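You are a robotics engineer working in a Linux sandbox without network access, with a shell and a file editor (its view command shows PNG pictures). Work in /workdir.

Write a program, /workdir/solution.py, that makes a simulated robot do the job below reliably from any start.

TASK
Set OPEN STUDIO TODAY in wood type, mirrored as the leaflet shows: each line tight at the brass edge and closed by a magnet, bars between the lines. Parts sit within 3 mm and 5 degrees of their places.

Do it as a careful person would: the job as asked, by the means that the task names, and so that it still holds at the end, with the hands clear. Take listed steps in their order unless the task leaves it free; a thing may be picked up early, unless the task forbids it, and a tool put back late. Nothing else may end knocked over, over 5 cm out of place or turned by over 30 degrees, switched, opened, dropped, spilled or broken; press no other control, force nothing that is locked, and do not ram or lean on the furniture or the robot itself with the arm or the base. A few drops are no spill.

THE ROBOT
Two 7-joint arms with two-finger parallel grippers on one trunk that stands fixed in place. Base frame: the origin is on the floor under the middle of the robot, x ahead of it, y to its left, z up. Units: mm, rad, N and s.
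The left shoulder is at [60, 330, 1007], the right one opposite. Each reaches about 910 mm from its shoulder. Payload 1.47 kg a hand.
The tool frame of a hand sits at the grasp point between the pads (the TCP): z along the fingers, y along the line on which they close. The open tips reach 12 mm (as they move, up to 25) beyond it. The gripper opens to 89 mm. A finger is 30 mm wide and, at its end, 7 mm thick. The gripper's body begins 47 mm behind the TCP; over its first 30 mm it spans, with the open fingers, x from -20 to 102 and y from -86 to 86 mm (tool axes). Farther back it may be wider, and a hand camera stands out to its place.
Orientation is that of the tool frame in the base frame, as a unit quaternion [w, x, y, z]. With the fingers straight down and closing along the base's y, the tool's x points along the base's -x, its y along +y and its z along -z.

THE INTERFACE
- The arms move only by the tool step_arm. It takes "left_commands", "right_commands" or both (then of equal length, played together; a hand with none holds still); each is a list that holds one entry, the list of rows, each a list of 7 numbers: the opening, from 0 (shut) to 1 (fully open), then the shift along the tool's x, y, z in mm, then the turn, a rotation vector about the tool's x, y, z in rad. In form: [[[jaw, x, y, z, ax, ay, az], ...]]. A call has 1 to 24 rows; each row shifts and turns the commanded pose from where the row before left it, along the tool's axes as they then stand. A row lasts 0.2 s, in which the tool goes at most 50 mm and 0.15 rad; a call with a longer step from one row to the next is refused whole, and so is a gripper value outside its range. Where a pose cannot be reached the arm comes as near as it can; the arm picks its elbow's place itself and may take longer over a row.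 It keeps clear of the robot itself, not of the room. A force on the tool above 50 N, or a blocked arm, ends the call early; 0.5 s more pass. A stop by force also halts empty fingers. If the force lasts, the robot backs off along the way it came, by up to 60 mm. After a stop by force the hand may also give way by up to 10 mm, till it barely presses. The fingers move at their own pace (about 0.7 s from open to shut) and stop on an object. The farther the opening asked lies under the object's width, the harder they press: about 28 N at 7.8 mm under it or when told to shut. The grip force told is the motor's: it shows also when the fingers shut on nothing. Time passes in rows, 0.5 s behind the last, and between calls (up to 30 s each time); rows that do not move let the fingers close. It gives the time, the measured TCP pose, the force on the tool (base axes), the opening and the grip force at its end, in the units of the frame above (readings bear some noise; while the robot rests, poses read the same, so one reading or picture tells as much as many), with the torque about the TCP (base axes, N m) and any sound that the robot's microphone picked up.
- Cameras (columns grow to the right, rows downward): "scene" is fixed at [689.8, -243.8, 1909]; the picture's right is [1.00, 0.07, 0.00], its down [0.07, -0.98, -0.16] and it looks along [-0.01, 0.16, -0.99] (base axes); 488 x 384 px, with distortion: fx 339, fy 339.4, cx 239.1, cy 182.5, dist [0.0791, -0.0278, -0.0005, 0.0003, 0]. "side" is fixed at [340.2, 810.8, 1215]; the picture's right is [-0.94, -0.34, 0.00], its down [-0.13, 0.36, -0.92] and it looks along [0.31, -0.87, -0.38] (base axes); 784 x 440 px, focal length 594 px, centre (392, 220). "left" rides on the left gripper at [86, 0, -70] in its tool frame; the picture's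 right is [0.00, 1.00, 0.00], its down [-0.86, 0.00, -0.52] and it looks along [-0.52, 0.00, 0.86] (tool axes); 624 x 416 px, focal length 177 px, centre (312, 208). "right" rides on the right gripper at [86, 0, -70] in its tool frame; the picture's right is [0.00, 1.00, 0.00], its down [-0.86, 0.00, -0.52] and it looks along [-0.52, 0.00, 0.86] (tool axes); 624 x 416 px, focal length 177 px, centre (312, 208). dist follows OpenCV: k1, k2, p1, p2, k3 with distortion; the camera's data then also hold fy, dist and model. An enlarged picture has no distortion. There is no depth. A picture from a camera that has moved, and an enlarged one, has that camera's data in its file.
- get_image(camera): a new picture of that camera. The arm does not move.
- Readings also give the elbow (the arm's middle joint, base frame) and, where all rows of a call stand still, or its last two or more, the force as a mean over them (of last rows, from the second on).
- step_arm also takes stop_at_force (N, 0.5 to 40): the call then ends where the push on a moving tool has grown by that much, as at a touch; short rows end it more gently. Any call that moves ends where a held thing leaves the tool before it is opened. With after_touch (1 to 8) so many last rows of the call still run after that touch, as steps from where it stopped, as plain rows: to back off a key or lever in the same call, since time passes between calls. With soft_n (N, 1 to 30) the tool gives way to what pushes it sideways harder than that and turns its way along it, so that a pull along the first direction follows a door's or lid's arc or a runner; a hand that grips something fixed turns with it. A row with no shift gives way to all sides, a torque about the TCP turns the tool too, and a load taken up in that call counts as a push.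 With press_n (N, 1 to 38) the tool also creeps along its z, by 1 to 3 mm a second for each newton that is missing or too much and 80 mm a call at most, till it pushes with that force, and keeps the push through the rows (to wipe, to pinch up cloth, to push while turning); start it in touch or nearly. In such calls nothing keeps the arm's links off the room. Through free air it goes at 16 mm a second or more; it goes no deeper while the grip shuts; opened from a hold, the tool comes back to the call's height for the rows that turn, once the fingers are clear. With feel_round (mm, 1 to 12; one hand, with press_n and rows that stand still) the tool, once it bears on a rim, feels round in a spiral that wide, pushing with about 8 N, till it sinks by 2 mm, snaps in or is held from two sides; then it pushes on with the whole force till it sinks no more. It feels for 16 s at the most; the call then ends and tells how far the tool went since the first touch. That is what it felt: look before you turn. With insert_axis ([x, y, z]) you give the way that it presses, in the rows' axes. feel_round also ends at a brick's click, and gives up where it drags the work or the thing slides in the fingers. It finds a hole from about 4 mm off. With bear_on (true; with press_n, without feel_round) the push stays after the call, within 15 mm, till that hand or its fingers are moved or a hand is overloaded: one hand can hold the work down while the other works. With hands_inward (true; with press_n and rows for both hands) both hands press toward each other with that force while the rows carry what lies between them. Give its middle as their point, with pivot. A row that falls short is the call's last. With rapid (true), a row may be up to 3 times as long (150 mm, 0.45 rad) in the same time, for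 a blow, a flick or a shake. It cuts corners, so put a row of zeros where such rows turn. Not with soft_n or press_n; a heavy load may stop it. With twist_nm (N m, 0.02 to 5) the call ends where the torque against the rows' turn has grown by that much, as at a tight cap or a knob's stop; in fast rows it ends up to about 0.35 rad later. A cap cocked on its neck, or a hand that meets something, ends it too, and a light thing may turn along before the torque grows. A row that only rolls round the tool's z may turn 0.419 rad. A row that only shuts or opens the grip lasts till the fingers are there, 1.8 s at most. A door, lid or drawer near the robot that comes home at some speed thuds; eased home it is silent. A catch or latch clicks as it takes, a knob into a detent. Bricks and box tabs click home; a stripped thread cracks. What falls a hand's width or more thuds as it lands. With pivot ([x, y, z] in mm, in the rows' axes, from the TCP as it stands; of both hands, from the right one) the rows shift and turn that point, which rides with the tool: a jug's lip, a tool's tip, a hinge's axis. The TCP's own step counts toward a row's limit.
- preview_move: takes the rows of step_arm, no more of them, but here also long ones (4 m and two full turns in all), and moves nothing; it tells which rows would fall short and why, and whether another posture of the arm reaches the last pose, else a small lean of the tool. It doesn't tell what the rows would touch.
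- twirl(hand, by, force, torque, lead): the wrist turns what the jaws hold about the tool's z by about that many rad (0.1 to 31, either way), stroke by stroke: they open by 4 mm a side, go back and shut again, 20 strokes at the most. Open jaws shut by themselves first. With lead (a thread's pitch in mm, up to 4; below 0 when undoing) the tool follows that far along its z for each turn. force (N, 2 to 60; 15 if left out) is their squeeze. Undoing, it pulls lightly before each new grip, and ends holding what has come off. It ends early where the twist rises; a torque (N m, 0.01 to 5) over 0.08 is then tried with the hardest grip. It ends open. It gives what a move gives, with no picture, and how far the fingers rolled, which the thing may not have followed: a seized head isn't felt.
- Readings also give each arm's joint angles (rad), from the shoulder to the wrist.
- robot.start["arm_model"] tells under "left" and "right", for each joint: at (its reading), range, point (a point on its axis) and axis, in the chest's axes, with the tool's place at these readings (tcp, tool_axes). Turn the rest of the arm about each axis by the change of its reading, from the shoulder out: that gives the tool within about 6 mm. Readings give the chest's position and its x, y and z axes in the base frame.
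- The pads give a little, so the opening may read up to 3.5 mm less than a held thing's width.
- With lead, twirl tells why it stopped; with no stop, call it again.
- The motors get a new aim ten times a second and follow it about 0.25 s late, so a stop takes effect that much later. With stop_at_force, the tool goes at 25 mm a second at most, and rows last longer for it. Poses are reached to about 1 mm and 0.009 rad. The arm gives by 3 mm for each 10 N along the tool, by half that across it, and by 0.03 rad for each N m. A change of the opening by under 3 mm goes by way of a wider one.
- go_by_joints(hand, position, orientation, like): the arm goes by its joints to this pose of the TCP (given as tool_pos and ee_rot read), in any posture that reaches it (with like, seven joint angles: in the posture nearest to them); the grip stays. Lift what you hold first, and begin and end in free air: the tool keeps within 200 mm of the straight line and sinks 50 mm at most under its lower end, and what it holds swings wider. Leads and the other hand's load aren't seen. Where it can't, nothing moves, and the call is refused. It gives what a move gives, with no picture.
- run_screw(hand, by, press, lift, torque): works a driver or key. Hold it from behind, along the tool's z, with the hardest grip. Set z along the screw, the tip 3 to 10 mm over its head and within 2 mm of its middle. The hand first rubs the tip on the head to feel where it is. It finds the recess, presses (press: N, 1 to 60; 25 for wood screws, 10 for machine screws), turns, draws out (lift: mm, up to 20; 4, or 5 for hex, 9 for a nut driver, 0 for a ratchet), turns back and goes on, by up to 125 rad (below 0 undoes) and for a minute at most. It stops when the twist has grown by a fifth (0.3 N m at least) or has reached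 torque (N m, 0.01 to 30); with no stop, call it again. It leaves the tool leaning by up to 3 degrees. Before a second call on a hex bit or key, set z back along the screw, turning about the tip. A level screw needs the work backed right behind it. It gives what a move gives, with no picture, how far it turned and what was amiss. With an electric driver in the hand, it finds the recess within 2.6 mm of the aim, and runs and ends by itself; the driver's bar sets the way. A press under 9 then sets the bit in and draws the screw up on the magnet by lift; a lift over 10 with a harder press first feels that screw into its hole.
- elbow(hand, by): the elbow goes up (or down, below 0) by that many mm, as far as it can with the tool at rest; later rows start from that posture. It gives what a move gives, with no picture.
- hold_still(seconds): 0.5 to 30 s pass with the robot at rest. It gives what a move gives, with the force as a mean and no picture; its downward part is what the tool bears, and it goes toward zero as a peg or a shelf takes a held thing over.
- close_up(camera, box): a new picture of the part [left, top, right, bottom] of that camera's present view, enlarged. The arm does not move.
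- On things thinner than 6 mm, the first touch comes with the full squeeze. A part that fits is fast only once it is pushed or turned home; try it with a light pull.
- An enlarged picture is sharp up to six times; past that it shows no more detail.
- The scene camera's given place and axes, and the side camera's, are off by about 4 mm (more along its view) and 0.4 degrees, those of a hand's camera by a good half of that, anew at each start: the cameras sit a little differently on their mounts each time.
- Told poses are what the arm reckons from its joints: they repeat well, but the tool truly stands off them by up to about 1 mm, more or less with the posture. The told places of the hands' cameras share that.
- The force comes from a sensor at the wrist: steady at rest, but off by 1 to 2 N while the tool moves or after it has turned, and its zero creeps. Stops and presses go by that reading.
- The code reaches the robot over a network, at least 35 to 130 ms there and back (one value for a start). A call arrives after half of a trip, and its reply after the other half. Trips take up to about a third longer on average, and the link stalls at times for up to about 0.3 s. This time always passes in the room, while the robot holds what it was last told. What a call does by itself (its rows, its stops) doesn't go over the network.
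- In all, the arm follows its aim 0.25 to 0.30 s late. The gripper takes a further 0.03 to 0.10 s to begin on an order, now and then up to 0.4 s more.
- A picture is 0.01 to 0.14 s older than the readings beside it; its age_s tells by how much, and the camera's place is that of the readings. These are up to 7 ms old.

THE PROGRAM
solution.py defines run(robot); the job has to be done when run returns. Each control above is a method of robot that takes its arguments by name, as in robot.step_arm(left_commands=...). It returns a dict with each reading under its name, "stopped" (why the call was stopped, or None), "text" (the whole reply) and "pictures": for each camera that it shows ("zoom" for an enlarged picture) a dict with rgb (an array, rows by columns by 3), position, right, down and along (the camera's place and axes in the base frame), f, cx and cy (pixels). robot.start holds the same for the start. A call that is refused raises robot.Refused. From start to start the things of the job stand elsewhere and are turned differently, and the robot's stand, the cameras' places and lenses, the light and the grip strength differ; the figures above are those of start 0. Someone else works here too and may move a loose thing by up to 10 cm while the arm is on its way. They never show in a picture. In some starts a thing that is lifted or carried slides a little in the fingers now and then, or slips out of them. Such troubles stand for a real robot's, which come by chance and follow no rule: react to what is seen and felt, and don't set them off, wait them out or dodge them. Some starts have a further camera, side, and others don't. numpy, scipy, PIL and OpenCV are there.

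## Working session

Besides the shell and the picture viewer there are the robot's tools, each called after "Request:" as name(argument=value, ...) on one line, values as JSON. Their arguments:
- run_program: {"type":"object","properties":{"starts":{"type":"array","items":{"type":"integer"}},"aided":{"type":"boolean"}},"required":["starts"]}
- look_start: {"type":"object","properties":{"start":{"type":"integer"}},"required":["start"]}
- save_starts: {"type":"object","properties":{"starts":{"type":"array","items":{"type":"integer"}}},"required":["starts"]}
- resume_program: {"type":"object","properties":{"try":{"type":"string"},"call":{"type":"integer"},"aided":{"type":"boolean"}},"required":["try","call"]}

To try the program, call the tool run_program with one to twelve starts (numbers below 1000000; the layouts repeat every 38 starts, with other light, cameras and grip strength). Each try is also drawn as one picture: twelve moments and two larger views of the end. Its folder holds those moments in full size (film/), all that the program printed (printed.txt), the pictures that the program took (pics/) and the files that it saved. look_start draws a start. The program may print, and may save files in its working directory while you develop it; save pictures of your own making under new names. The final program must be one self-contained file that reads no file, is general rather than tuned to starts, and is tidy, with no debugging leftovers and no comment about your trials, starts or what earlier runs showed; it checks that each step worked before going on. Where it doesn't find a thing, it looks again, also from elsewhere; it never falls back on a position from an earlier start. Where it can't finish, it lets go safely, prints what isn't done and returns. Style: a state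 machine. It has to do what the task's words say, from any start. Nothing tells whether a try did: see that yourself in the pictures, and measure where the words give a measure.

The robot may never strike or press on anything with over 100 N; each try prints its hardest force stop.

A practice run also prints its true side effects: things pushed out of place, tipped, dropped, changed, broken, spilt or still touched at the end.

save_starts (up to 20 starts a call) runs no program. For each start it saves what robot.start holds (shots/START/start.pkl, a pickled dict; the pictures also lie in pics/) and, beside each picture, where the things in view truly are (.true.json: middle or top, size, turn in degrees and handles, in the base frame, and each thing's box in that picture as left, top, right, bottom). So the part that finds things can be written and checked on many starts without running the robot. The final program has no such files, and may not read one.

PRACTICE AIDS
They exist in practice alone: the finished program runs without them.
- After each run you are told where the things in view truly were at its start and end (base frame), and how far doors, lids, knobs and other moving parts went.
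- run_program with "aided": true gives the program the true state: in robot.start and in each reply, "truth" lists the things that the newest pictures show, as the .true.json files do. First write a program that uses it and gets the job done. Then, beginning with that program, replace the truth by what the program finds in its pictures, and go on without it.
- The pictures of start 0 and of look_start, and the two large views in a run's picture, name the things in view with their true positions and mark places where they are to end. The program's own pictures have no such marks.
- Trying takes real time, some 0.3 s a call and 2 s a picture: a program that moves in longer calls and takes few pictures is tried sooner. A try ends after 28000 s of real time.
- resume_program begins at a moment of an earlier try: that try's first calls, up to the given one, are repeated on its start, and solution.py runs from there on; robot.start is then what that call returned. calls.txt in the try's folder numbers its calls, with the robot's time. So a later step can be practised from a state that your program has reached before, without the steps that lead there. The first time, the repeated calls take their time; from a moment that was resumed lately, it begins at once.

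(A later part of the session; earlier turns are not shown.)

Request:
run_program(starts=[61,62,63,64,65,66,67,68,69,70,71,72])

```text
start 61: the program ran to its end; ended at 1025 s after 703 calls; force stops 0; side effects: none; picture: runs/024_start61/film.png
truly, at the start (base frame, mm): spacing bar middle [527.0, -102.0, 764.0], turned 0.0 degrees; spacing bar middle [527.0, 192.0, 764.0], turned 0.0 degrees; letter o block middle [612.0, 435.0, 762.0], turned 2.0 degrees; letter p block middle [685.0, -163.0, 762.0], turned 102.0 degrees; letter e block middle [482.0, 238.0, 770.0], turned -150.0 degrees; letter n block middle [504.0, -152.0, 770.0], turned -99.0 degrees; red block magnet middle [599.0, 366.0, 769.0], turned -90.0 degrees; letter s block middle [694.0, -248.0, 762.0], turned 82.0 degrees; letter t block middle [705.0, -34.0, 762.0], turned -35.0 degrees; letter u block middle [686.0, -97.0, 762.0], turned -168.0 degrees; letter d block middle [445.0, 338.0, 770.0], turned 4.0 degrees; letter i block middle [474.0, -344.0, 762.0], turned -83.0 degrees; letter o block middle [523.0, 374.0, 770.0], turned 130.0 degrees; red block magnet middle [599.0, -276.0, 769.0], turned -90.0 degrees; letter t block middle [547.0, 239.0, 770.0], turned 152.0 degrees; letter o block middle [586.0, -227.0, 770.0], turned 73.0 degrees
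truly, at the end (base frame, mm): spacing bar middle [557.0, 44.0, 768.0], turned 90.0 degrees; spacing bar middle [499.0, 44.0, 768.0], turned 90.0 degrees; letter o block middle [469.0, -14.0, 774.0], turned -90.0 degrees; letter p block middle [587.0, -11.0, 774.0], turned -90.0 degrees; letter e block middle [586.0, 11.0, 774.0], turned -90.0 degrees; letter n block middle [586.0, 35.0, 774.0], turned 90.0 degrees; red block magnet middle [528.0, 98.0, 773.0], turned 90.0 degrees; letter s block middle [528.0, -37.0, 774.0], turned -90.0 degrees; letter t block middle [469.0, -38.0, 774.0], turned -90.0 degrees; letter u block middle [528.0, 8.0, 774.0], turned -90.0 degrees; letter d block middle [528.0, 34.0, 774.0], turned -90.0 degrees; letter i block middle [528.0, 53.0, 774.0], turned 90.0 degrees; letter o block middle [586.0, -35.0, 774.0], turned -90.0 degrees; red block magnet middle [469.0, 89.0, 773.0], turned 90.0 degrees; letter t block middle [528.0, -16.0, 774.0], turned -90.0 degrees; letter o block middle [528.0, 73.0, 774.0], turned -90.0 degrees
Trying again for the magnet of OPEN: the part left the fingers.
Trying again for the D of STUDIO: the part left the fingers.
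Trying again for the T of TODAY: the part is not where it was.
All three lines are set and closed.

start 62: the program ran to its end; ended at 1109 s after 724 calls; force stops 0; side effects: none; picture: runs/024_start62/film.png
truly, at the start (base frame, mm): spacing bar middle [614.0, -242.0, 764.0], turned -157.0 degrees; spacing bar middle [627.0, 92.0, 764.0], turned 0.0 degrees; letter o block middle [610.0, 243.0, 770.0], turned 178.0 degrees; letter p block middle [675.0, -331.0, 770.0], turned -93.0 degrees; letter e block middle [549.0, 344.0, 762.0], turned -159.0 degrees; letter n block middle [573.0, -326.0, 770.0], turned -11.0 degrees; red block magnet middle [699.0, 266.0, 769.0], turned -90.0 degrees; letter s block middle [794.0, -381.0, 762.0], turned 36.0 degrees; letter t block middle [637.0, 331.0, 760.0], turned -95.0 degrees; letter u block middle [561.0, -450.0, 762.0], turned 12.0 degrees; letter d block middle [709.0, 336.0, 762.0], turned 13.0 degrees; letter i block middle [764.0, -226.0, 756.0], turned -19.0 degrees; letter o block middle [569.0, 249.0, 770.0], turned -1.0 degrees; red block magnet middle [698.0, -388.0, 769.0], turned -152.0 degrees; letter t block middle [688.0, 151.0, 770.0], turned -167.0 degrees; letter o block middle [630.0, -447.0, 762.0], turned -29.0 degrees
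truly, at the end (base frame, mm): spacing bar middle [657.0, -55.0, 768.0], turned -90.0 degrees; spacing bar middle [598.0, -56.0, 768.0], turned 90.0 degrees; letter o block middle [627.0, -27.0, 774.0], turned 90.0 degrees; letter p block middle [686.0, -111.0, 774.0], turned -90.0 degrees; letter e block middle [686.0, -89.0, 774.0], turned -90.0 degrees; letter n block middle [686.0, -65.0, 774.0], turned 90.0 degrees; red block magnet middle [626.0, -2.0, 773.0], turned 90.0 degrees; letter s block middle [627.0, -137.0, 774.0], turned -90.0 degrees; letter t block middle [569.0, -138.0, 774.0], turned -90.0 degrees; letter u block middle [627.0, -92.0, 774.0], turned -90.0 degrees; letter d block middle [568.0, -89.0, 774.0], turned -90.0 degrees; letter i block middle [627.0, -47.0, 774.0], turned 90.0 degrees; letter o block middle [568.0, -115.0, 774.0], turned -90.0 degrees; red block magnet middle [685.0, -39.0, 773.0], turned 91.0 degrees; letter t block middle [627.0, -116.0, 774.0], turned -90.0 degrees; letter o block middle [686.0, -135.0, 774.0], turned 90.0 degrees
Trying again for the magnet of OPEN: the part left the fingers.
Trying again for the I of STUDIO: the part is not where it was.
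All three lines are set and closed.

start 63: the program ran to its end; ended at 886 s after 606 calls; force stops 0; side effects: none; picture: runs/024_start63/film.png
truly, at the start (base frame, mm): spacing bar middle [677.0, -252.0, 764.0], turned 0.0 degrees; spacing bar middle [677.0, 42.0, 764.0], turned 0.0 degrees; letter o block middle [750.0, 161.0, 770.0], turned -99.0 degrees; letter p block middle [763.0, -338.0, 770.0], turned -12.0 degrees; letter e block middle [671.0, 166.0, 770.0], turned -111.0 degrees; letter n block middle [583.0, -503.0, 762.0], turned 55.0 degrees; red block magnet middle [749.0, 216.0, 769.0], turned -90.0 degrees; letter s block middle [845.0, -281.0, 762.0], turned -157.0 degrees; letter t block middle [741.0, 108.0, 770.0], turned 28.0 degrees; letter u block middle [853.0, -468.0, 762.0], turned -6.0 degrees; letter d block middle [675.0, 96.0, 770.0], turned 19.0 degrees; letter i block middle [822.0, -340.0, 762.0], turned 2.0 degrees; letter o block middle [579.0, 273.0, 766.0], turned -12.0 degrees; red block magnet middle [732.0, -434.0, 769.0], turned 127.0 degrees; letter t block middle [650.0, 322.0, 762.0], turned -49.0 degrees; letter o block middle [832.0, -178.0, 762.0], turned -38.0 degrees
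truly, at the end (base frame, mm): spacing bar middle [707.0, -105.0, 768.0], turned 90.0 degrees; spacing bar middle [648.0, -106.0, 768.0], turned -90.0 degrees; letter o block middle [677.0, -77.0, 774.0], turned -90.0 degrees; letter p block middle [736.0, -160.0, 774.0], turned -90.0 degrees; letter e block middle [736.0, -139.0, 774.0], turned -90.0 degrees; letter n block middle [736.0, -115.0, 774.0], turned -90.0 degrees; red block magnet middle [619.0, -61.0, 773.0], turned -90.0 degrees; letter s block middle [677.0, -187.0, 774.0], turned -90.0 degrees; letter t block middle [677.0, -165.0, 774.0], turned -90.0 degrees; letter u block middle [677.0, -141.0, 774.0], turned -90.0 degrees; letter d block middle [677.0, -115.0, 774.0], turned -90.0 degrees; letter i block middle [677.0, -96.0, 774.0], turned -90.0 degrees; letter o block middle [736.0, -185.0, 774.0], turned -90.0 degrees; red block magnet middle [676.0, -52.0, 773.0], turned -90.0 degrees; letter t block middle [618.0, -187.0, 774.0], turned -90.0 degrees; letter o block middle [618.0, -164.0, 774.0], turned -90.0 degrees
Trying again for the P of OPEN: the grip was not the part's width.
All three lines are set and closed.

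start 64: the program ran to its end; ended at 889 s after 605 calls; force stops 0; side effects: none; picture: runs/024_start64/film.png
truly, at the start (base frame, mm): spacing bar middle [527.0, -152.0, 764.0], turned 0.0 degrees; spacing bar middle [527.0, 142.0, 764.0], turned 0.0 degrees; letter o block middle [527.0, 257.0, 770.0], turned -90.0 degrees; letter p block middle [517.0, -282.0, 770.0], turned 112.0 degrees; letter e block middle [521.0, 326.0, 770.0], turned 77.0 degrees; letter n block middle [475.0, -225.0, 770.0], turned -108.0 degrees; red block magnet middle [600.0, 392.0, 761.0], turned -165.0 degrees; letter s block middle [688.0, -312.0, 762.0], turned 26.0 degrees; letter t block middle [567.0, 194.0, 770.0], turned -60.0 degrees; letter u block middle [672.0, -49.0, 762.0], turned 69.0 degrees; letter d block middle [443.0, 334.0, 770.0], turned 96.0 degrees; letter i block middle [692.0, -158.0, 762.0], turned 173.0 degrees; letter o block middle [416.0, 264.0, 770.0], turned 179.0 degrees; red block magnet middle [599.0, -326.0, 769.0], turned -90.0 degrees; letter t block middle [489.0, 402.0, 762.0], turned 128.0 degrees; letter o block middle [669.0, -240.0, 762.0], turned 101.0 degrees
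truly, at the end (base frame, mm): spacing bar middle [557.0, -5.0, 768.0], turned 90.0 degrees; spacing bar middle [498.0, -5.0, 768.0], turned 90.0 degrees; letter o block middle [469.0, -64.0, 774.0], turned 90.0 degrees; letter p block middle [586.0, -60.0, 774.0], turned -90.0 degrees; letter e block middle [586.0, -39.0, 774.0], turned -90.0 degrees; letter n block middle [586.0, -15.0, 774.0], turned 90.0 degrees; red block magnet middle [468.0, 39.0, 773.0], turned 90.0 degrees; letter s block middle [528.0, -87.0, 774.0], turned -90.0 degrees; letter t block middle [528.0, -65.0, 774.0], turned -90.0 degrees; letter u block middle [528.0, -41.0, 774.0], turned -90.0 degrees; letter d block middle [528.0, -15.0, 774.0], turned -90.0 degrees; letter i block middle [528.0, 3.0, 774.0], turned -90.0 degrees; letter o block middle [587.0, -85.0, 774.0], turned 90.0 degrees; red block magnet middle [587.0, 11.0, 773.0], turned 90.0 degrees; letter t block middle [469.0, -88.0, 774.0], turned -90.0 degrees; letter o block middle [528.0, 23.0, 774.0], turned -90.0 degrees
All three lines are set and closed.

start 65: the program ran to its end; ended at 853 s after 583 calls; force stops 0; side effects: none; picture: runs/024_start65/film.png
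truly, at the start (base frame, mm): spacing bar middle [377.0, -252.0, 764.0], turned 0.0 degrees; spacing bar middle [377.0, 42.0, 764.0], turned 0.0 degrees; letter o block middle [275.0, 298.0, 762.0], turned -176.0 degrees; letter p block middle [468.0, -500.0, 762.0], turned -51.0 degrees; letter e block middle [363.0, 139.0, 770.0], turned -109.0 degrees; letter n block middle [457.0, -346.0, 770.0], turned 119.0 degrees; red block magnet middle [467.0, 291.0, 761.0], turned -12.0 degrees; letter s block middle [311.0, -493.0, 762.0], turned -123.0 degrees; letter t block middle [536.0, -198.0, 762.0], turned -30.0 degrees; letter u block middle [348.0, -338.0, 770.0], turned -61.0 degrees; letter d block middle [440.0, 205.0, 770.0], turned 97.0 degrees; letter i block middle [545.0, -378.0, 762.0], turned -153.0 degrees; letter o block middle [273.0, 197.0, 770.0], turned 89.0 degrees; red block magnet middle [434.0, -422.0, 769.0], turned 101.0 degrees; letter t block middle [334.0, 215.0, 770.0], turned 88.0 degrees; letter o block middle [535.0, -287.0, 762.0], turned -122.0 degrees
truly, at the end (base frame, mm): spacing bar middle [406.0, -105.0, 768.0], turned 90.0 degrees; spacing bar middle [348.0, -106.0, 768.0], turned 90.0 degrees; letter o block middle [318.0, -164.0, 774.0], turned -90.0 degrees; letter p block middle [436.0, -160.0, 774.0], turned -90.0 degrees; letter e block middle [436.0, -139.0, 774.0], turned -90.0 degrees; letter n block middle [436.0, -115.0, 774.0], turned -90.0 degrees; red block magnet middle [436.0, -89.0, 773.0], turned -90.0 degrees; letter s block middle [377.0, -187.0, 774.0], turned -90.0 degrees; letter t block middle [377.0, -165.0, 774.0], turned -90.0 degrees; letter u block middle [377.0, -141.0, 774.0], turned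 -90.0 degrees; letter d block middle [377.0, -115.0, 774.0], turned -90.0 degrees; letter i block middle [377.0, -96.0, 774.0], turned 90.0 degrees; letter o block middle [377.0, -77.0, 774.0], turned -90.0 degrees; red block magnet middle [377.0, -52.0, 773.0], turned -90.0 degrees; letter t block middle [318.0, -187.0, 774.0], turned -90.0 degrees; letter o block middle [436.0, -185.0, 774.0], turned 90.0 degrees
All three lines are set and closed.

start 66: the program ran to its end; ended at 390 s after 356 calls; force stops 0; side effects: none; picture: runs/024_start66/film.png
truly, at the start (base frame, mm): spacing bar middle [527.0, -152.0, 764.0], turned 0.0 degrees; spacing bar middle [527.0, 142.0, 764.0], turned 0.0 degrees; letter o block middle [520.0, 274.0, 770.0], turned 169.0 degrees; letter p block middle [678.0, -341.0, 762.0], turned 74.0 degrees; letter e block middle [481.0, 395.0, 762.0], turned -119.0 degrees; letter n block middle [434.0, -373.0, 768.0], turned 165.0 degrees; red block magnet middle [609.0, 388.0, 761.0], turned 87.0 degrees; letter s block middle [683.0, -161.0, 762.0], turned 2.0 degrees; letter t block middle [684.0, -84.0, 762.0], turned -15.0 degrees; letter u block middle [587.0, -268.0, 770.0], turned 36.0 degrees; letter d block middle [540.0, 188.0, 770.0], turned 123.0 degrees; letter i block middle [616.0, -401.0, 762.0], turned -54.0 degrees; letter o block middle [576.0, 293.0, 770.0], turned -125.0 degrees; red block magnet middle [599.0, -326.0, 769.0], turned -90.0 degrees; letter t block middle [710.0, -24.0, 762.0], turned 102.0 degrees; letter o block middle [699.0, -219.0, 762.0], turned 9.0 degrees
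truly, at the end (base frame, mm): spacing bar middle [557.0, -5.0, 768.0], turned 90.0 degrees; spacing bar middle [511.0, 31.0, 778.0], turned 70.0 degrees; letter o block middle [520.0, 274.0, 770.0], turned 169.0 degrees; letter p block middle [678.0, -341.0, 762.0], turned 74.0 degrees; letter e block middle [481.0, 395.0, 762.0], turned -119.0 degrees; letter n block middle [434.0, -374.0, 768.0], turned 165.0 degrees; red block magnet middle [609.0, 388.0, 761.0], turned 87.0 degrees; letter s block middle [683.0, -161.0, 762.0], turned 2.0 degrees; letter t block middle [684.0, -84.0, 762.0], turned -15.0 degrees; letter u block middle [587.0, -268.0, 770.0], turned 36.0 degrees; letter d block middle [540.0, 188.0, 770.0], turned 123.0 degrees; letter i block middle [616.0, -401.0, 762.0], turned -54.0 degrees; letter o block middle [576.0, 293.0, 770.0], turned -125.0 degrees; red block magnet middle [599.0, -326.0, 769.0], turned -90.0 degrees; letter t block middle [710.0, -24.0, 762.0], turned 102.0 degrees; letter o block middle [699.0, -219.0, 762.0], turned 9.0 degrees
Trying again for a bar: the part left the fingers.
Not set: a bar, the O of OPEN, the P of OPEN, the E of OPEN, the N of OPEN, the magnet of OPEN, the S of STUDIO, the T of STUDIO, the U of STUDIO, the D of STUDIO, the I of STUDIO, the O of STUDIO, the magnet of STUDIO, the T of TODAY, the O of TODAY, the D of TODAY, the A of TODAY, the Y of TODAY, the magnet of TODAY.

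start 67: the program ran to its end; ended at 1010 s after 669 calls; force stops 0; side effects: none; picture: runs/024_start67/film.png
truly, at the start (base frame, mm): spacing bar middle [677.0, -252.0, 764.0], turned 0.0 degrees; spacing bar middle [677.0, 42.0, 764.0], turned 0.0 degrees; letter o block middle [731.0, 318.0, 762.0], turned -72.0 degrees; letter p block middle [841.0, -231.0, 762.0], turned -105.0 degrees; letter e block middle [579.0, 291.0, 762.0], turned -175.0 degrees; letter n block middle [848.0, -292.0, 762.0], turned 48.0 degrees; red block magnet middle [765.0, 221.0, 769.0], turned -98.0 degrees; letter s block middle [793.0, -501.0, 762.0], turned 98.0 degrees; letter t block middle [674.0, 286.0, 762.0], turned -6.0 degrees; letter u block middle [609.0, -537.0, 762.0], turned 164.0 degrees; letter d block middle [582.0, 99.0, 770.0], turned 77.0 degrees; letter i block middle [701.0, -368.0, 770.0], turned 116.0 degrees; letter o block middle [593.0, 218.0, 770.0], turned 131.0 degrees; red block magnet middle [738.0, -435.0, 769.0], turned 29.0 degrees; letter t block middle [850.0, -116.0, 762.0], turned -87.0 degrees; letter o block middle [583.0, -478.0, 766.0], turned -179.0 degrees
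truly, at the end (base frame, mm): spacing bar middle [707.0, -106.0, 768.0], turned 90.0 degrees; spacing bar middle [648.0, -105.0, 768.0], turned 90.0 degrees; letter o block middle [618.0, -165.0, 774.0], turned -90.0 degrees; letter p block middle [736.0, -161.0, 774.0], turned -90.0 degrees; letter e block middle [736.0, -140.0, 774.0], turned -90.0 degrees; letter n block middle [736.0, -116.0, 774.0], turned 90.0 degrees; red block magnet middle [618.0, -62.0, 773.0], turned 90.0 degrees; letter s block middle [677.0, -188.0, 774.0], turned -90.0 degrees; letter t block middle [678.0, -166.0, 774.0], turned -90.0 degrees; letter u block middle [677.0, -142.0, 774.0], turned -90.0 degrees; letter d block middle [677.0, -116.0, 774.0], turned -90.0 degrees; letter i block middle [677.0, -97.0, 774.0], turned -90.0 degrees; letter o block middle [677.0, -78.0, 774.0], turned -90.0 degrees; red block magnet middle [734.0, -90.0, 773.0], turned 90.0 degrees; letter t block middle [619.0, -188.0, 774.0], turned -90.0 degrees; letter o block middle [736.0, -185.0, 774.0], turned 90.0 degrees
All three lines are set and closed.

start 68: the program ran to its end; ended at 946 s after 619 calls; force stops 0; side effects: none; picture: runs/024_start68/film.png
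truly, at the start (base frame, mm): spacing bar middle [627.0, -202.0, 764.0], turned 0.0 degrees; spacing bar middle [627.0, 92.0, 764.0], turned 0.0 degrees; letter o block middle [627.0, 207.0, 770.0], turned -90.0 degrees; letter p block middle [776.0, -465.0, 762.0], turned -157.0 degrees; letter e block middle [590.0, 157.0, 770.0], turned 143.0 degrees; letter n block middle [568.0, -270.0, 770.0], turned -105.0 degrees; red block magnet middle [687.0, 317.0, 766.0], turned 128.0 degrees; letter s block middle [787.0, -267.0, 762.0], turned 133.0 degrees; letter t block middle [793.0, -65.0, 762.0], turned -22.0 degrees; letter u block middle [626.0, -451.0, 762.0], turned 82.0 degrees; letter d block middle [532.0, 280.0, 770.0], turned 12.0 degrees; letter i block middle [567.0, -455.0, 762.0], turned -58.0 degrees; letter o block middle [555.0, 207.0, 770.0], turned -90.0 degrees; red block magnet middle [699.0, -376.0, 769.0], turned -90.0 degrees; letter t block middle [550.0, 362.0, 762.0], turned -105.0 degrees; letter o block middle [810.0, -140.0, 762.0], turned 41.0 degrees
truly, at the end (base frame, mm): spacing bar middle [657.0, -56.0, 768.0], turned 90.0 degrees; spacing bar middle [599.0, -56.0, 768.0], turned 90.0 degrees; letter o block middle [628.0, -27.0, 774.0], turned 90.0 degrees; letter p block middle [687.0, -111.0, 774.0], turned -90.0 degrees; letter e block middle [687.0, -89.0, 774.0], turned -90.0 degrees; letter n block middle [687.0, -65.0, 774.0], turned 90.0 degrees; red block magnet middle [628.0, -2.0, 773.0], turned -90.0 degrees; letter s block middle [628.0, -137.0, 774.0], turned -90.0 degrees; letter t block middle [569.0, -138.0, 774.0], turned -90.0 degrees; letter u block middle [628.0, -92.0, 774.0], turned -90.0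 degrees; letter d block middle [569.0, -89.0, 774.0], turned -90.0 degrees; letter i block middle [628.0, -47.0, 774.0], turned 90.0 degrees; letter o block middle [687.0, -135.0, 774.0], turned 90.0 degrees; red block magnet middle [687.0, -39.0, 773.0], turned 90.0 degrees; letter t block middle [628.0, -116.0, 774.0], turned -90.0 degrees; letter o block middle [569.0, -114.0, 774.0], turned -90.0 degrees
Trying again for the I of STUDIO: the part is not where it was.
All three lines are set and closed.

start 69: the program ran to its end; ended at 848 s after 579 calls; force stops 0; side effects: none; picture: runs/024_start69/film.png
truly, at the start (base frame, mm): spacing bar middle [327.0, -302.0, 764.0], turned 0.0 degrees; spacing bar middle [327.0, -8.0, 764.0], turned 0.0 degrees; letter o block middle [318.0, 263.0, 762.0], turned 166.0 degrees; letter p block middle [508.0, -192.0, 762.0], turned 139.0 degrees; letter e block middle [233.0, 129.0, 770.0], turned 136.0 degrees; letter n block middle [299.0, -387.0, 770.0], turned 123.0 degrees; red block magnet middle [399.0, 166.0, 769.0], turned -90.0 degrees; letter s block middle [360.0, -337.0, 770.0], turned 81.0 degrees; letter t block middle [339.0, 187.0, 770.0], turned 167.0 degrees; letter u block middle [450.0, -365.0, 767.0], turned -107.0 degrees; letter d block middle [292.0, 170.0, 770.0], turned 2.0 degrees; letter i block middle [318.0, -553.0, 762.0], turned 158.0 degrees; letter o block middle [372.0, 282.0, 762.0], turned -157.0 degrees; red block magnet middle [399.0, -476.0, 769.0], turned -90.0 degrees; letter t block middle [291.0, 101.0, 770.0], turned -107.0 degrees; letter o block middle [385.0, -554.0, 762.0], turned -176.0 degrees
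truly, at the end (base frame, mm): spacing bar middle [298.0, -155.0, 768.0], turned 90.0 degrees; spacing bar middle [356.0, -155.0, 768.0], turned 90.0 degrees; letter o block middle [268.0, -214.0, 774.0], turned 90.0 degrees; letter p block middle [386.0, -211.0, 774.0], turned -90.0 degrees; letter e block middle [385.0, -189.0, 774.0], turned -90.0 degrees; letter n block middle [386.0, -165.0, 774.0], turned -90.0 degrees; red block magnet middle [326.0, -102.0, 773.0], turned 90.0 degrees; letter s block middle [327.0, -237.0, 774.0], turned -90.0 degrees; letter t block middle [268.0, -238.0, 774.0], turned -90.0 degrees; letter u block middle [327.0, -192.0, 774.0], turned -90.0 degrees; letter d block middle [268.0, -189.0, 774.0], turned -90.0 degrees; letter i block middle [327.0, -147.0, 774.0], turned -90.0 degrees; letter o block middle [327.0, -127.0, 774.0], turned 90.0 degrees; red block magnet middle [384.0, -139.0, 773.0], turned 90.0 degrees; letter t block middle [327.0, -216.0, 774.0], turned -90.0 degrees; letter o block middle [386.0, -235.0, 774.0], turned 90.0 degrees
All three lines are set and closed.

start 70: the program ran to its end; ended at 927 s after 639 calls; force stops 0; side effects: none; picture: runs/024_start70/film.png
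truly, at the start (base frame, mm): spacing bar middle [577.0, -252.0, 764.0], turned 0.0 degrees; spacing bar middle [577.0, 42.0, 764.0], turned 0.0 degrees; letter o block middle [545.0, 280.0, 762.0], turned -140.0 degrees; letter p block middle [745.0, -144.0, 762.0], turned 154.0 degrees; letter e block middle [525.0, 203.0, 770.0], turned -71.0 degrees; letter n block middle [759.0, -338.0, 762.0], turned 150.0 degrees; red block magnet middle [640.0, 220.0, 769.0], turned -30.0 degrees; letter s block middle [732.0, -256.0, 762.0], turned -72.0 degrees; letter t block middle [649.0, 98.0, 770.0], turned -90.0 degrees; letter u block middle [648.0, -531.0, 762.0], turned 108.0 degrees; letter d block middle [590.0, 155.0, 770.0], turned -78.0 degrees; letter i block middle [743.0, -393.0, 762.0], turned 117.0 degrees; letter o block middle [485.0, 294.0, 762.0], turned -15.0 degrees; red block magnet middle [649.0, -426.0, 769.0], turned -90.0 degrees; letter t block middle [577.0, 98.0, 770.0], turned -90.0 degrees; letter o block middle [510.0, -442.0, 770.0], turned 29.0 degrees
truly, at the end (base frame, mm): spacing bar middle [606.0, -105.0, 768.0], turned 90.0 degrees; spacing bar middle [548.0, -105.0, 768.0], turned 90.0 degrees; letter o block middle [577.0, -77.0, 774.0], turned 90.0 degrees; letter p block middle [636.0, -160.0, 774.0], turned -90.0 degrees; letter e block middle [636.0, -139.0, 774.0], turned -90.0 degrees; letter n block middle [636.0, -115.0, 774.0], turned 90.0 degrees; red block magnet middle [576.0, -52.0, 773.0], turned -90.0 degrees; letter s block middle [577.0, -187.0, 774.0], turned -90.0 degrees; letter t block middle [518.0, -188.0, 774.0], turned -90.0 degrees; letter u block middle [577.0, -142.0, 774.0], turned -90.0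 degrees; letter d block middle [577.0, -116.0, 774.0], turned -90.0 degrees; letter i block middle [577.0, -97.0, 774.0], turned 90.0 degrees; letter o block middle [518.0, -164.0, 774.0], turned 90.0 degrees; red block magnet middle [636.0, -89.0, 773.0], turned 90.0 degrees; letter t block middle [578.0, -166.0, 774.0], turned -90.0 degrees; letter o block middle [636.0, -185.0, 774.0], turned -90.0 degrees
Trying again for the E of OPEN: the part left the fingers.
Trying again for the T of STUDIO: the part is not where it was.
All three lines are set and closed.

start 71: the program ran to its end; ended at 1038 s after 709 calls; force stops 0; side effects: none; picture: runs/024_start71/film.png
truly, at the start (base frame, mm): spacing bar middle [677.0, -302.0, 764.0], turned 0.0 degrees; spacing bar middle [677.0, -8.0, 764.0], turned 0.0 degrees; letter o block middle [677.0, 107.0, 770.0], turned -90.0 degrees; letter p block middle [572.0, -529.0, 766.0], turned 180.0 degrees; letter e block middle [578.0, 90.0, 770.0], turned -102.0 degrees; letter n block middle [806.0, -432.0, 766.0], turned 84.0 degrees; red block magnet middle [749.0, 166.0, 769.0], turned -90.0 degrees; letter s block middle [751.0, -406.0, 770.0], turned 162.0 degrees; letter t block middle [672.0, 59.0, 770.0], turned -31.0 degrees; letter u block middle [605.0, -358.0, 770.0], turned -90.0 degrees; letter d block middle [607.0, 249.0, 762.0], turned 20.0 degrees; letter i block middle [666.0, -412.0, 770.0], turned -125.0 degrees; letter o block middle [723.0, 277.0, 762.0], turned -24.0 degrees; red block magnet middle [749.0, -476.0, 769.0], turned -90.0 degrees; letter t block middle [849.0, -160.0, 762.0], turned -113.0 degrees; letter o block middle [720.0, -585.0, 762.0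], turned -130.0 degrees
truly, at the end (base frame, mm): spacing bar middle [706.0, -156.0, 768.0], turned 90.0 degrees; spacing bar middle [648.0, -156.0, 768.0], turned 90.0 degrees; letter o block middle [677.0, -127.0, 774.0], turned 90.0 degrees; letter p block middle [735.0, -210.0, 774.0], turned -90.0 degrees; letter e block middle [736.0, -189.0, 774.0], turned -90.0 degrees; letter n block middle [736.0, -165.0, 774.0], turned -90.0 degrees; red block magnet middle [618.0, -111.0, 773.0], turned -89.0 degrees; letter s block middle [677.0, -237.0, 774.0], turned -90.0 degrees; letter t block middle [677.0, -215.0, 774.0], turned -90.0 degrees; letter u block middle [677.0, -191.0, 774.0], turned -90.0 degrees; letter d block middle [677.0, -165.0, 774.0], turned -90.0 degrees; letter i block middle [677.0, -146.0, 774.0], turned 90.0 degrees; letter o block middle [618.0, -214.0, 774.0], turned -90.0 degrees; red block magnet middle [677.0, -102.0, 773.0], turned -90.0 degrees; letter t block middle [618.0, -237.0, 774.0], turned -90.0 degrees; letter o block middle [736.0, -235.0, 774.0], turned 90.0 degrees
Trying again for a bar: the part left the fingers.
Trying again for the O of OPEN: the part left the fingers.
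All three lines are set and closed.

start 72: the program ran to its end; ended at 1018 s after 672 calls; force stops 0; side effects: none; picture: runs/024_start72/film.png
truly, at the start (base frame, mm): spacing bar middle [627.0, -302.0, 764.0], turned 0.0 degrees; spacing bar middle [627.0, -8.0, 764.0], turned 0.0 degrees; letter o block middle [626.0, 64.0, 770.0], turned 19.0 degrees; letter p block middle [758.0, -450.0, 766.0], turned -78.0 degrees; letter e block middle [542.0, 241.0, 762.0], turned -173.0 degrees; letter n block middle [628.0, -351.0, 770.0], turned -114.0 degrees; red block magnet middle [680.0, 185.0, 769.0], turned -86.0 degrees; letter s block middle [651.0, -607.0, 762.0], turned -8.0 degrees; letter t block middle [699.0, 105.0, 770.0], turned 131.0 degrees; letter u block middle [529.0, -458.0, 770.0], turned -49.0 degrees; letter d block middle [560.0, 150.0, 770.0], turned -1.0 degrees; letter i block middle [750.0, -399.0, 767.0], turned -78.0 degrees; letter o block middle [673.0, 271.0, 762.0], turned 54.0 degrees; red block magnet middle [699.0, -476.0, 769.0], turned -90.0 degrees; letter t block middle [800.0, -190.0, 762.0], turned -52.0 degrees; letter o block middle [563.0, -535.0, 766.0], turned 12.0 degrees
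truly, at the end (base frame, mm): spacing bar middle [598.0, -156.0, 768.0], turned 90.0 degrees; spacing bar middle [656.0, -155.0, 768.0], turned 90.0 degrees; letter o block middle [627.0, -127.0, 774.0], turned -90.0 degrees; letter p block middle [685.0, -211.0, 774.0], turned -90.0 degrees; letter e block middle [686.0, -189.0, 774.0], turned -90.0 degrees; letter n block middle [685.0, -165.0, 774.0], turned 90.0 degrees; red block magnet middle [568.0, -111.0, 773.0], turned 90.0 degrees; letter s block middle [627.0, -237.0, 774.0], turned -90.0 degrees; letter t block middle [627.0, -216.0, 774.0], turned -90.0 degrees; letter u block middle [627.0, -192.0, 774.0], turned -90.0 degrees; letter d block middle [627.0, -166.0, 774.0], turned -90.0 degrees; letter i block middle [627.0, -147.0, 774.0], turned 90.0 degrees; letter o block middle [568.0, -214.0, 774.0], turned -90.0 degrees; red block magnet middle [626.0, -102.0, 773.0], turned 90.0 degrees; letter t block middle [569.0, -238.0, 774.0], turned -90.0 degrees; letter o block middle [686.0, -235.0, 774.0], turned -90.0 degrees
Trying again for the N of OPEN: the part is not where it was.
All three lines are set and closed.
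```

```bash
cd /workdir && awk '$1>=108' runs/024_start66/log.txt | cut -d' ' -f1,3- | sed 's/  */ /g' | cut -c1-170 | head -120
```

```text
108 199 hover 0.96 [-0.1 -0. 1.1] 0.1 z 2.0
111 204 shut 18.0 of 18.0 [ 0.1 -0.1 0.1] [0.4 0.8 0.1]
114 210 halt: stopped in row 15 (left hand): the held thing left the tool; the commanded pose is now the measured one [ 3.8 25.2 9.8] 16.3 [-0.344, 0.548, 0.944, 2.023, -
115 211 None [-25. 23. 79.]
120 218 anchor [-0.55 -0.18 0.08] -0.01 0.81 1032 2
124 221 nothing brown [-18. 38. 6.] 1 
127 223 nothing brown [-20. 33. 6.] 1 
131 227 nothing brown [-19. 40. 6.] 1 
132 228 found A at (-66, -201) 1.0 z 7.5 yaw -134 [ 0. -0. 1.] 1 
133 230 found T at (183, -19) 1.0 z -0.5 yaw 102 [0. 0. 1.] 1 
134 232 found D at (13, 192) 1.0 z 7.5 yaw 123 [ 0. -0. 1.] 1 
135 236 found D at (-102, 188) 1.0 z 7.5 yaw 80 [0. 0. 1.] 1 
139 240 nothing brown [-18. 33. 6.] 1 
140 241 found magnet at (81, 392) 1.0 z -1.0 yaw 86 [0. 0. 1.] 1 
141 242 found Y at (23, 377) 0.9 z -0.5 yaw 71 [-0. -0. 1.] 1 
142 245 found O at (49, 298) 1.0 z 7.5 yaw 55 [0. 0. 1.] 1 
143 246 found O at (-7, 279) 0.99 z 7.5 yaw 169 [-0. 0. 1.] 1 
144 248 found E at (-47, 399) 0.99 z -0.5 yaw -119 [-0. -0. 1.] 1 
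153 259 found magnet at (72, -321) 1.0 z 7.0 yaw 90 [-0. 0. 1.] 1 
154 260 found magnet at (0, -320) 0.99 z 7.0 yaw 90 [ 0. -0. 1.] 1 
155 261 found P at (151, -336) 0.99 z -0.5 yaw 74 [-0. -0. 1.] 1 
156 263 found U at (60, -263) 1.0 z 7.5 yaw 36 [-0. 0. 1.] 1 
157 265 found I at (89, -395) 0.92 z -0.5 yaw 126 [-0. -0. 1.] 1 
158 267 found N at (-93, -369) 0.98 z 3.9 yaw 166 [ 0.07 -0.28 0.96] 1 
165 275 nothing brown [-6. 71. 6.] 1 
168 279 found O at (172, -214) 0.99 z -0.5 yaw 9 [0. 0. 1.] 1 
171 281 survey: ['A', 'D', 'D', 'E', 'I', 'N', 'O', 'O', 'O', 'P', 'T', 'U', 'Y', 'bar', 'magnet', 'magnet', 'magnet']
175 285 nothing brown [-10. 62. 6.] 1 
176 287 found T at (156, -79) 1.0 z -0.5 yaw -15 [ 0. -0. 1.] 1 
177 289 found S at (156, -156) 0.98 z -0.5 yaw 2 [-0. 0. 1.] 1 
178 291 found T at (183, -19) 1.0 z -0.5 yaw 102 [0. 0. 1.] 1 
179 293 found D at (13, 193) 0.99 z 7.5 yaw 123 [ 0. -0. 1.] 1 
180 294 found O at (171, -214) 0.97 z -0.5 yaw 9 [-0. 0. 1.] 1 
181 297 found D at (-103, 189) 1.0 z 7.5 yaw 80 [0. 0. 1.] 1 
182 299 found O at (-7, 280) 0.96 z 7.5 yaw 169 [ 0. -0. 1.] 1 
183 301 found U at (60, -263) 1.0 z 7.5 yaw 36 [-0. -0. 1.] 1 
184 302 found A at (-66, -201) 0.96 z 7.5 yaw -134 [ 0. -0. 1.] 1 
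190 310 nothing brown [-21. 34. 6.] 1 
191 311 found magnet at (81, 392) 0.98 z -1.0 yaw 87 [-0. -0. 1.] 1 
192 313 found O at (49, 298) 1.0 z 7.5 yaw 55 [0. 0. 1.] 1 
193 315 found Y at (23, 377) 0.95 z -0.5 yaw 71 [-0. -0. 1.] 1 
194 317 found E at (-46, 399) 0.94 z -0.5 yaw -119 [ 0. -0. 1.] 1 
203 328 found magnet at (72, -320) 1.0 z 7.0 yaw 90 [-0. 0. 1.] 1 
204 329 found magnet at (0, -320) 1.0 z 7.0 yaw 90 [-0. -0. 1.] 1 
205 331 found P at (150, -335) 0.99 z -0.5 yaw 74 [0. 0. 1.] 1 
206 332 found I at (89, -395) 1.0 z -0.5 yaw 126 [ 0. -0. 1.] 1 
207 335 found N at (-93, -368) 1.0 z 4.5 yaw 166 [ 0.09 -0.28 0.96] 1 
215 344 nothing brown [-20. 33. 6.] 1 
218 347 nothing brown [-20. 33. 6.] 1 
218 347 survey: ['A', 'D', 'D', 'E', 'I', 'N', 'O', 'O', 'O', 'P', 'S', 'T', 'T', 'U', 'Y', 'bar', 'magnet', 'magnet', 'magnet']
222 350 nothing brown [-19. 39. 6.] 1 
223 352 found A at (-66, -201) 1.0 z 7.5 yaw -134 [ 0. -0. 1.] 1 
224 354 found T at (183, -19) 1.0 z -0.5 yaw 102 [0. 0. 1.] 1 
225 357 found O at (49, 297) 0.92 z 7.5 yaw 55 [0. 0. 1.] 1 
226 360 found D at (13, 192) 1.0 z 7.5 yaw 123 [ 0. -0. 1.] 1 
227 362 found O at (-7, 278) 0.98 z 7.5 yaw 169 [ 0. -0. 1.] 1 
228 364 found D at (-102, 188) 1.0 z 7.5 yaw 79 [0. 0. 1.] 1 
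232 369 nothing brown [-16. 34. 6.] 1 
233 370 found magnet at (81, 392) 1.0 z -1.0 yaw 86 [-0. -0. 1.] 1 
234 371 found Y at (23, 377) 0.96 z -0.5 yaw 71 [-0. -0. 1.] 1 
235 373 found E at (-47, 399) 1.0 z -0.5 yaw -119 [-0. -0. 1.] 1 
244 383 found bar at (-14, 39) 0.81 z 19.2 yaw 162 [ 0.39 -0.06 0.92] 1 
245 384 found magnet at (72, -321) 1.0 z 7.0 yaw 90 [ 0. -0. 1.] 1 
246 384 found magnet at (0, -321) 1.0 z 7.0 yaw 90 [-0. 0. 1.] 1 
247 386 found P at (151, -336) 0.98 z -0.5 yaw 74 [-0. 0. 1.] 1 
248 387 found I at (90, -396) 1.0 z -0.5 yaw 126 [0. 0. 1.] 1 
249 390 found U at (60, -263) 1.0 z 7.5 yaw 36 [0. 0. 1.] 1 
250 392 found N at (-93, -369) 0.99 z 4.6 yaw 166 [ 0.08 -0.28 0.96] 1 
256 399 nothing brown [-6. 71. 6.] 1 
261 406 survey: ['A', 'D', 'D', 'E', 'I', 'N', 'O', 'O', 'P', 'T', 'U', 'Y', 'bar', 'magnet', 'magnet', 'magnet']
265 409 nothing brown [-19. 39. 6.] 1 
266 411 found A at (-66, -200) 1.0 z 7.5 yaw -134 [ 0. -0. 1.] 1 
267 412 found T at (183, -19) 1.0 z -0.5 yaw 102 [-0. -0. 1.] 1 
268 415 found O at (49, 297) 0.96 z 7.5 yaw 55 [0. 0. 1.] 1 
269 417 found D at (13, 192) 1.0 z 7.5 yaw 123 [ 0. -0. 1.] 1 
270 419 found O at (-7, 278) 1.0 z 7.5 yaw 169 [-0. 0. 1.] 1 
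271 421 found D at (-102, 188) 0.99 z 7.5 yaw 79 [0. 0. 1.] 1 
275 426 nothing brown [-21. 34. 6.] 1 
276 427 found magnet at (81, 392) 0.99 z -1.0 yaw 87 [-0. -0. 1.] 1 
277 429 found T at (156, -78) 0.92 z -0.5 yaw -15 [-0. 0. 1.] 1 
278 431 found Y at (23, 377) 0.98 z -0.5 yaw 71 [-0. -0. 1.] 1 
279 433 found E at (-46, 399) 1.0 z -0.5 yaw -119 [-0. 0. 1.] 1 
288 442 found bar at (-20, 46) 0.82 z 9.6 yaw -19 [0.16 0.05 0.99] 1 
289 443 found magnet at (72, -321) 0.99 z 7.0 yaw 90 [ 0. -0. 1.] 1 
290 444 found magnet at (1, -320) 1.0 z 7.0 yaw 90 [-0. -0. 1.] 1 
291 445 found S at (156, -156) 1.0 z -0.5 yaw 2 [-0. 0. 1.] 1 
292 447 found P at (151, -335) 1.0 z -0.5 yaw 74 [ 0. -0. 1.] 1 
293 449 found O at (172, -214) 0.99 z -0.5 yaw 9 [0. 0. 1.] 1 
294 451 found U at (60, -263) 0.97 z 7.5 yaw 36 [0. 0. 1.] 1 
295 452 found I at (90, -395) 1.0 z -0.5 yaw 126 [-0. 0. 1.] 1 
296 454 found N at (-93, -368) 1.0 z 5.0 yaw 166 [ 0.09 -0.28 0.96] 1 
302 462 nothing brown [-6. 71. 6.] 1 
307 470 nothing brown [-20. 33. 6.] 1 
307 470 survey: ['A', 'D', 'D', 'E', 'I', 'N', 'O', 'O', 'O', 'P', 'S', 'T', 'T', 'U', 'Y', 'bar', 'magnet', 'magnet', 'magnet']
311 474 nothing brown [-19. 39. 6.] 1 
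312 475 found magnet at (82, 391) 1.0 z -1.0 yaw 87 [-0. -0. 1.] 1 
313 476 found A at (-94, -371) 0.94 z 4.6 yaw -16 [-0.1 0.22 0.97] 1 
314 479 found A at (-65, -201) 1.0 z 7.5 yaw -134 [ 0. -0. 1.] 1 
315 481 found T at (183, -19) 1.0 z -0.5 yaw 102 [-0. 0. 1.] 1 
316 482 found O at (49, 297) 0.96 z 7.5 yaw 55 [0. 0. 1.] 1 
317 485 nothing wood [ 24. 370. 6.] 1 
318 487 found D at (13, 192) 1.0 z 7.5 yaw 123 [ 0. -0. 1.] 1 
319 489 found O at (-7, 278) 1.0 z 7.5 yaw 169 [-0. 0. 1.] 1 
320 491 found E at (-46, 399) 0.8 z -0.5 yaw -119 [0. 0. 1.] 1 
321 493 found D at (-101, 188) 1.0 z 7.5 yaw 80 [-0. -0. 1.] 1 
325 498 nothing brown [-15. 35. 6.] 1 
326 501 found Y at (23, 378) 0.99 z -0.5 yaw 71 [-0. -0. 1.] 1 
327 503 found E at (-46, 399) 1.0 z -0.5 yaw -119 [ 0. -0. 1.] 1 
336 515 found bar at (-18, 51) 0.89 z 5.9 yaw 162 [ 0.42 -0.05 0.91] 1 
337 516 found magnet at (72, -321) 1.0 z 7.0 yaw 90 [-0. -0. 1.] 1 
338 517 found magnet at (0, -321) 1.0 z 7.0 yaw 90 [ 0. -0. 1.] 1 
339 519 found I at (90, -395) 1.0 z -0.5 yaw 126 [0. 0. 1.] 1 
340 521 found U at (60, -263) 1.0 z 7.5 yaw 36 [0. 0. 1.] 1 
341 524 found P at (151, -336) 1.0 z -0.5 yaw 73 [-0. 0. 1.] 1 
347 534 nothing brown [-6. 71. 6.] 1 
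350 536 nothing brown [-6. 67. 6.] 1 
350 536 survey: ['A', 'A', 'D', 'D', 'E', 'I', 'O', 'O', 'P', 'T', 'U', 'Y', 'bar', 'magnet', 'magnet', 'magnet']
354 539 anchor [-0.33 -0.24 0.61] 0.02 0.79 1055 2
```

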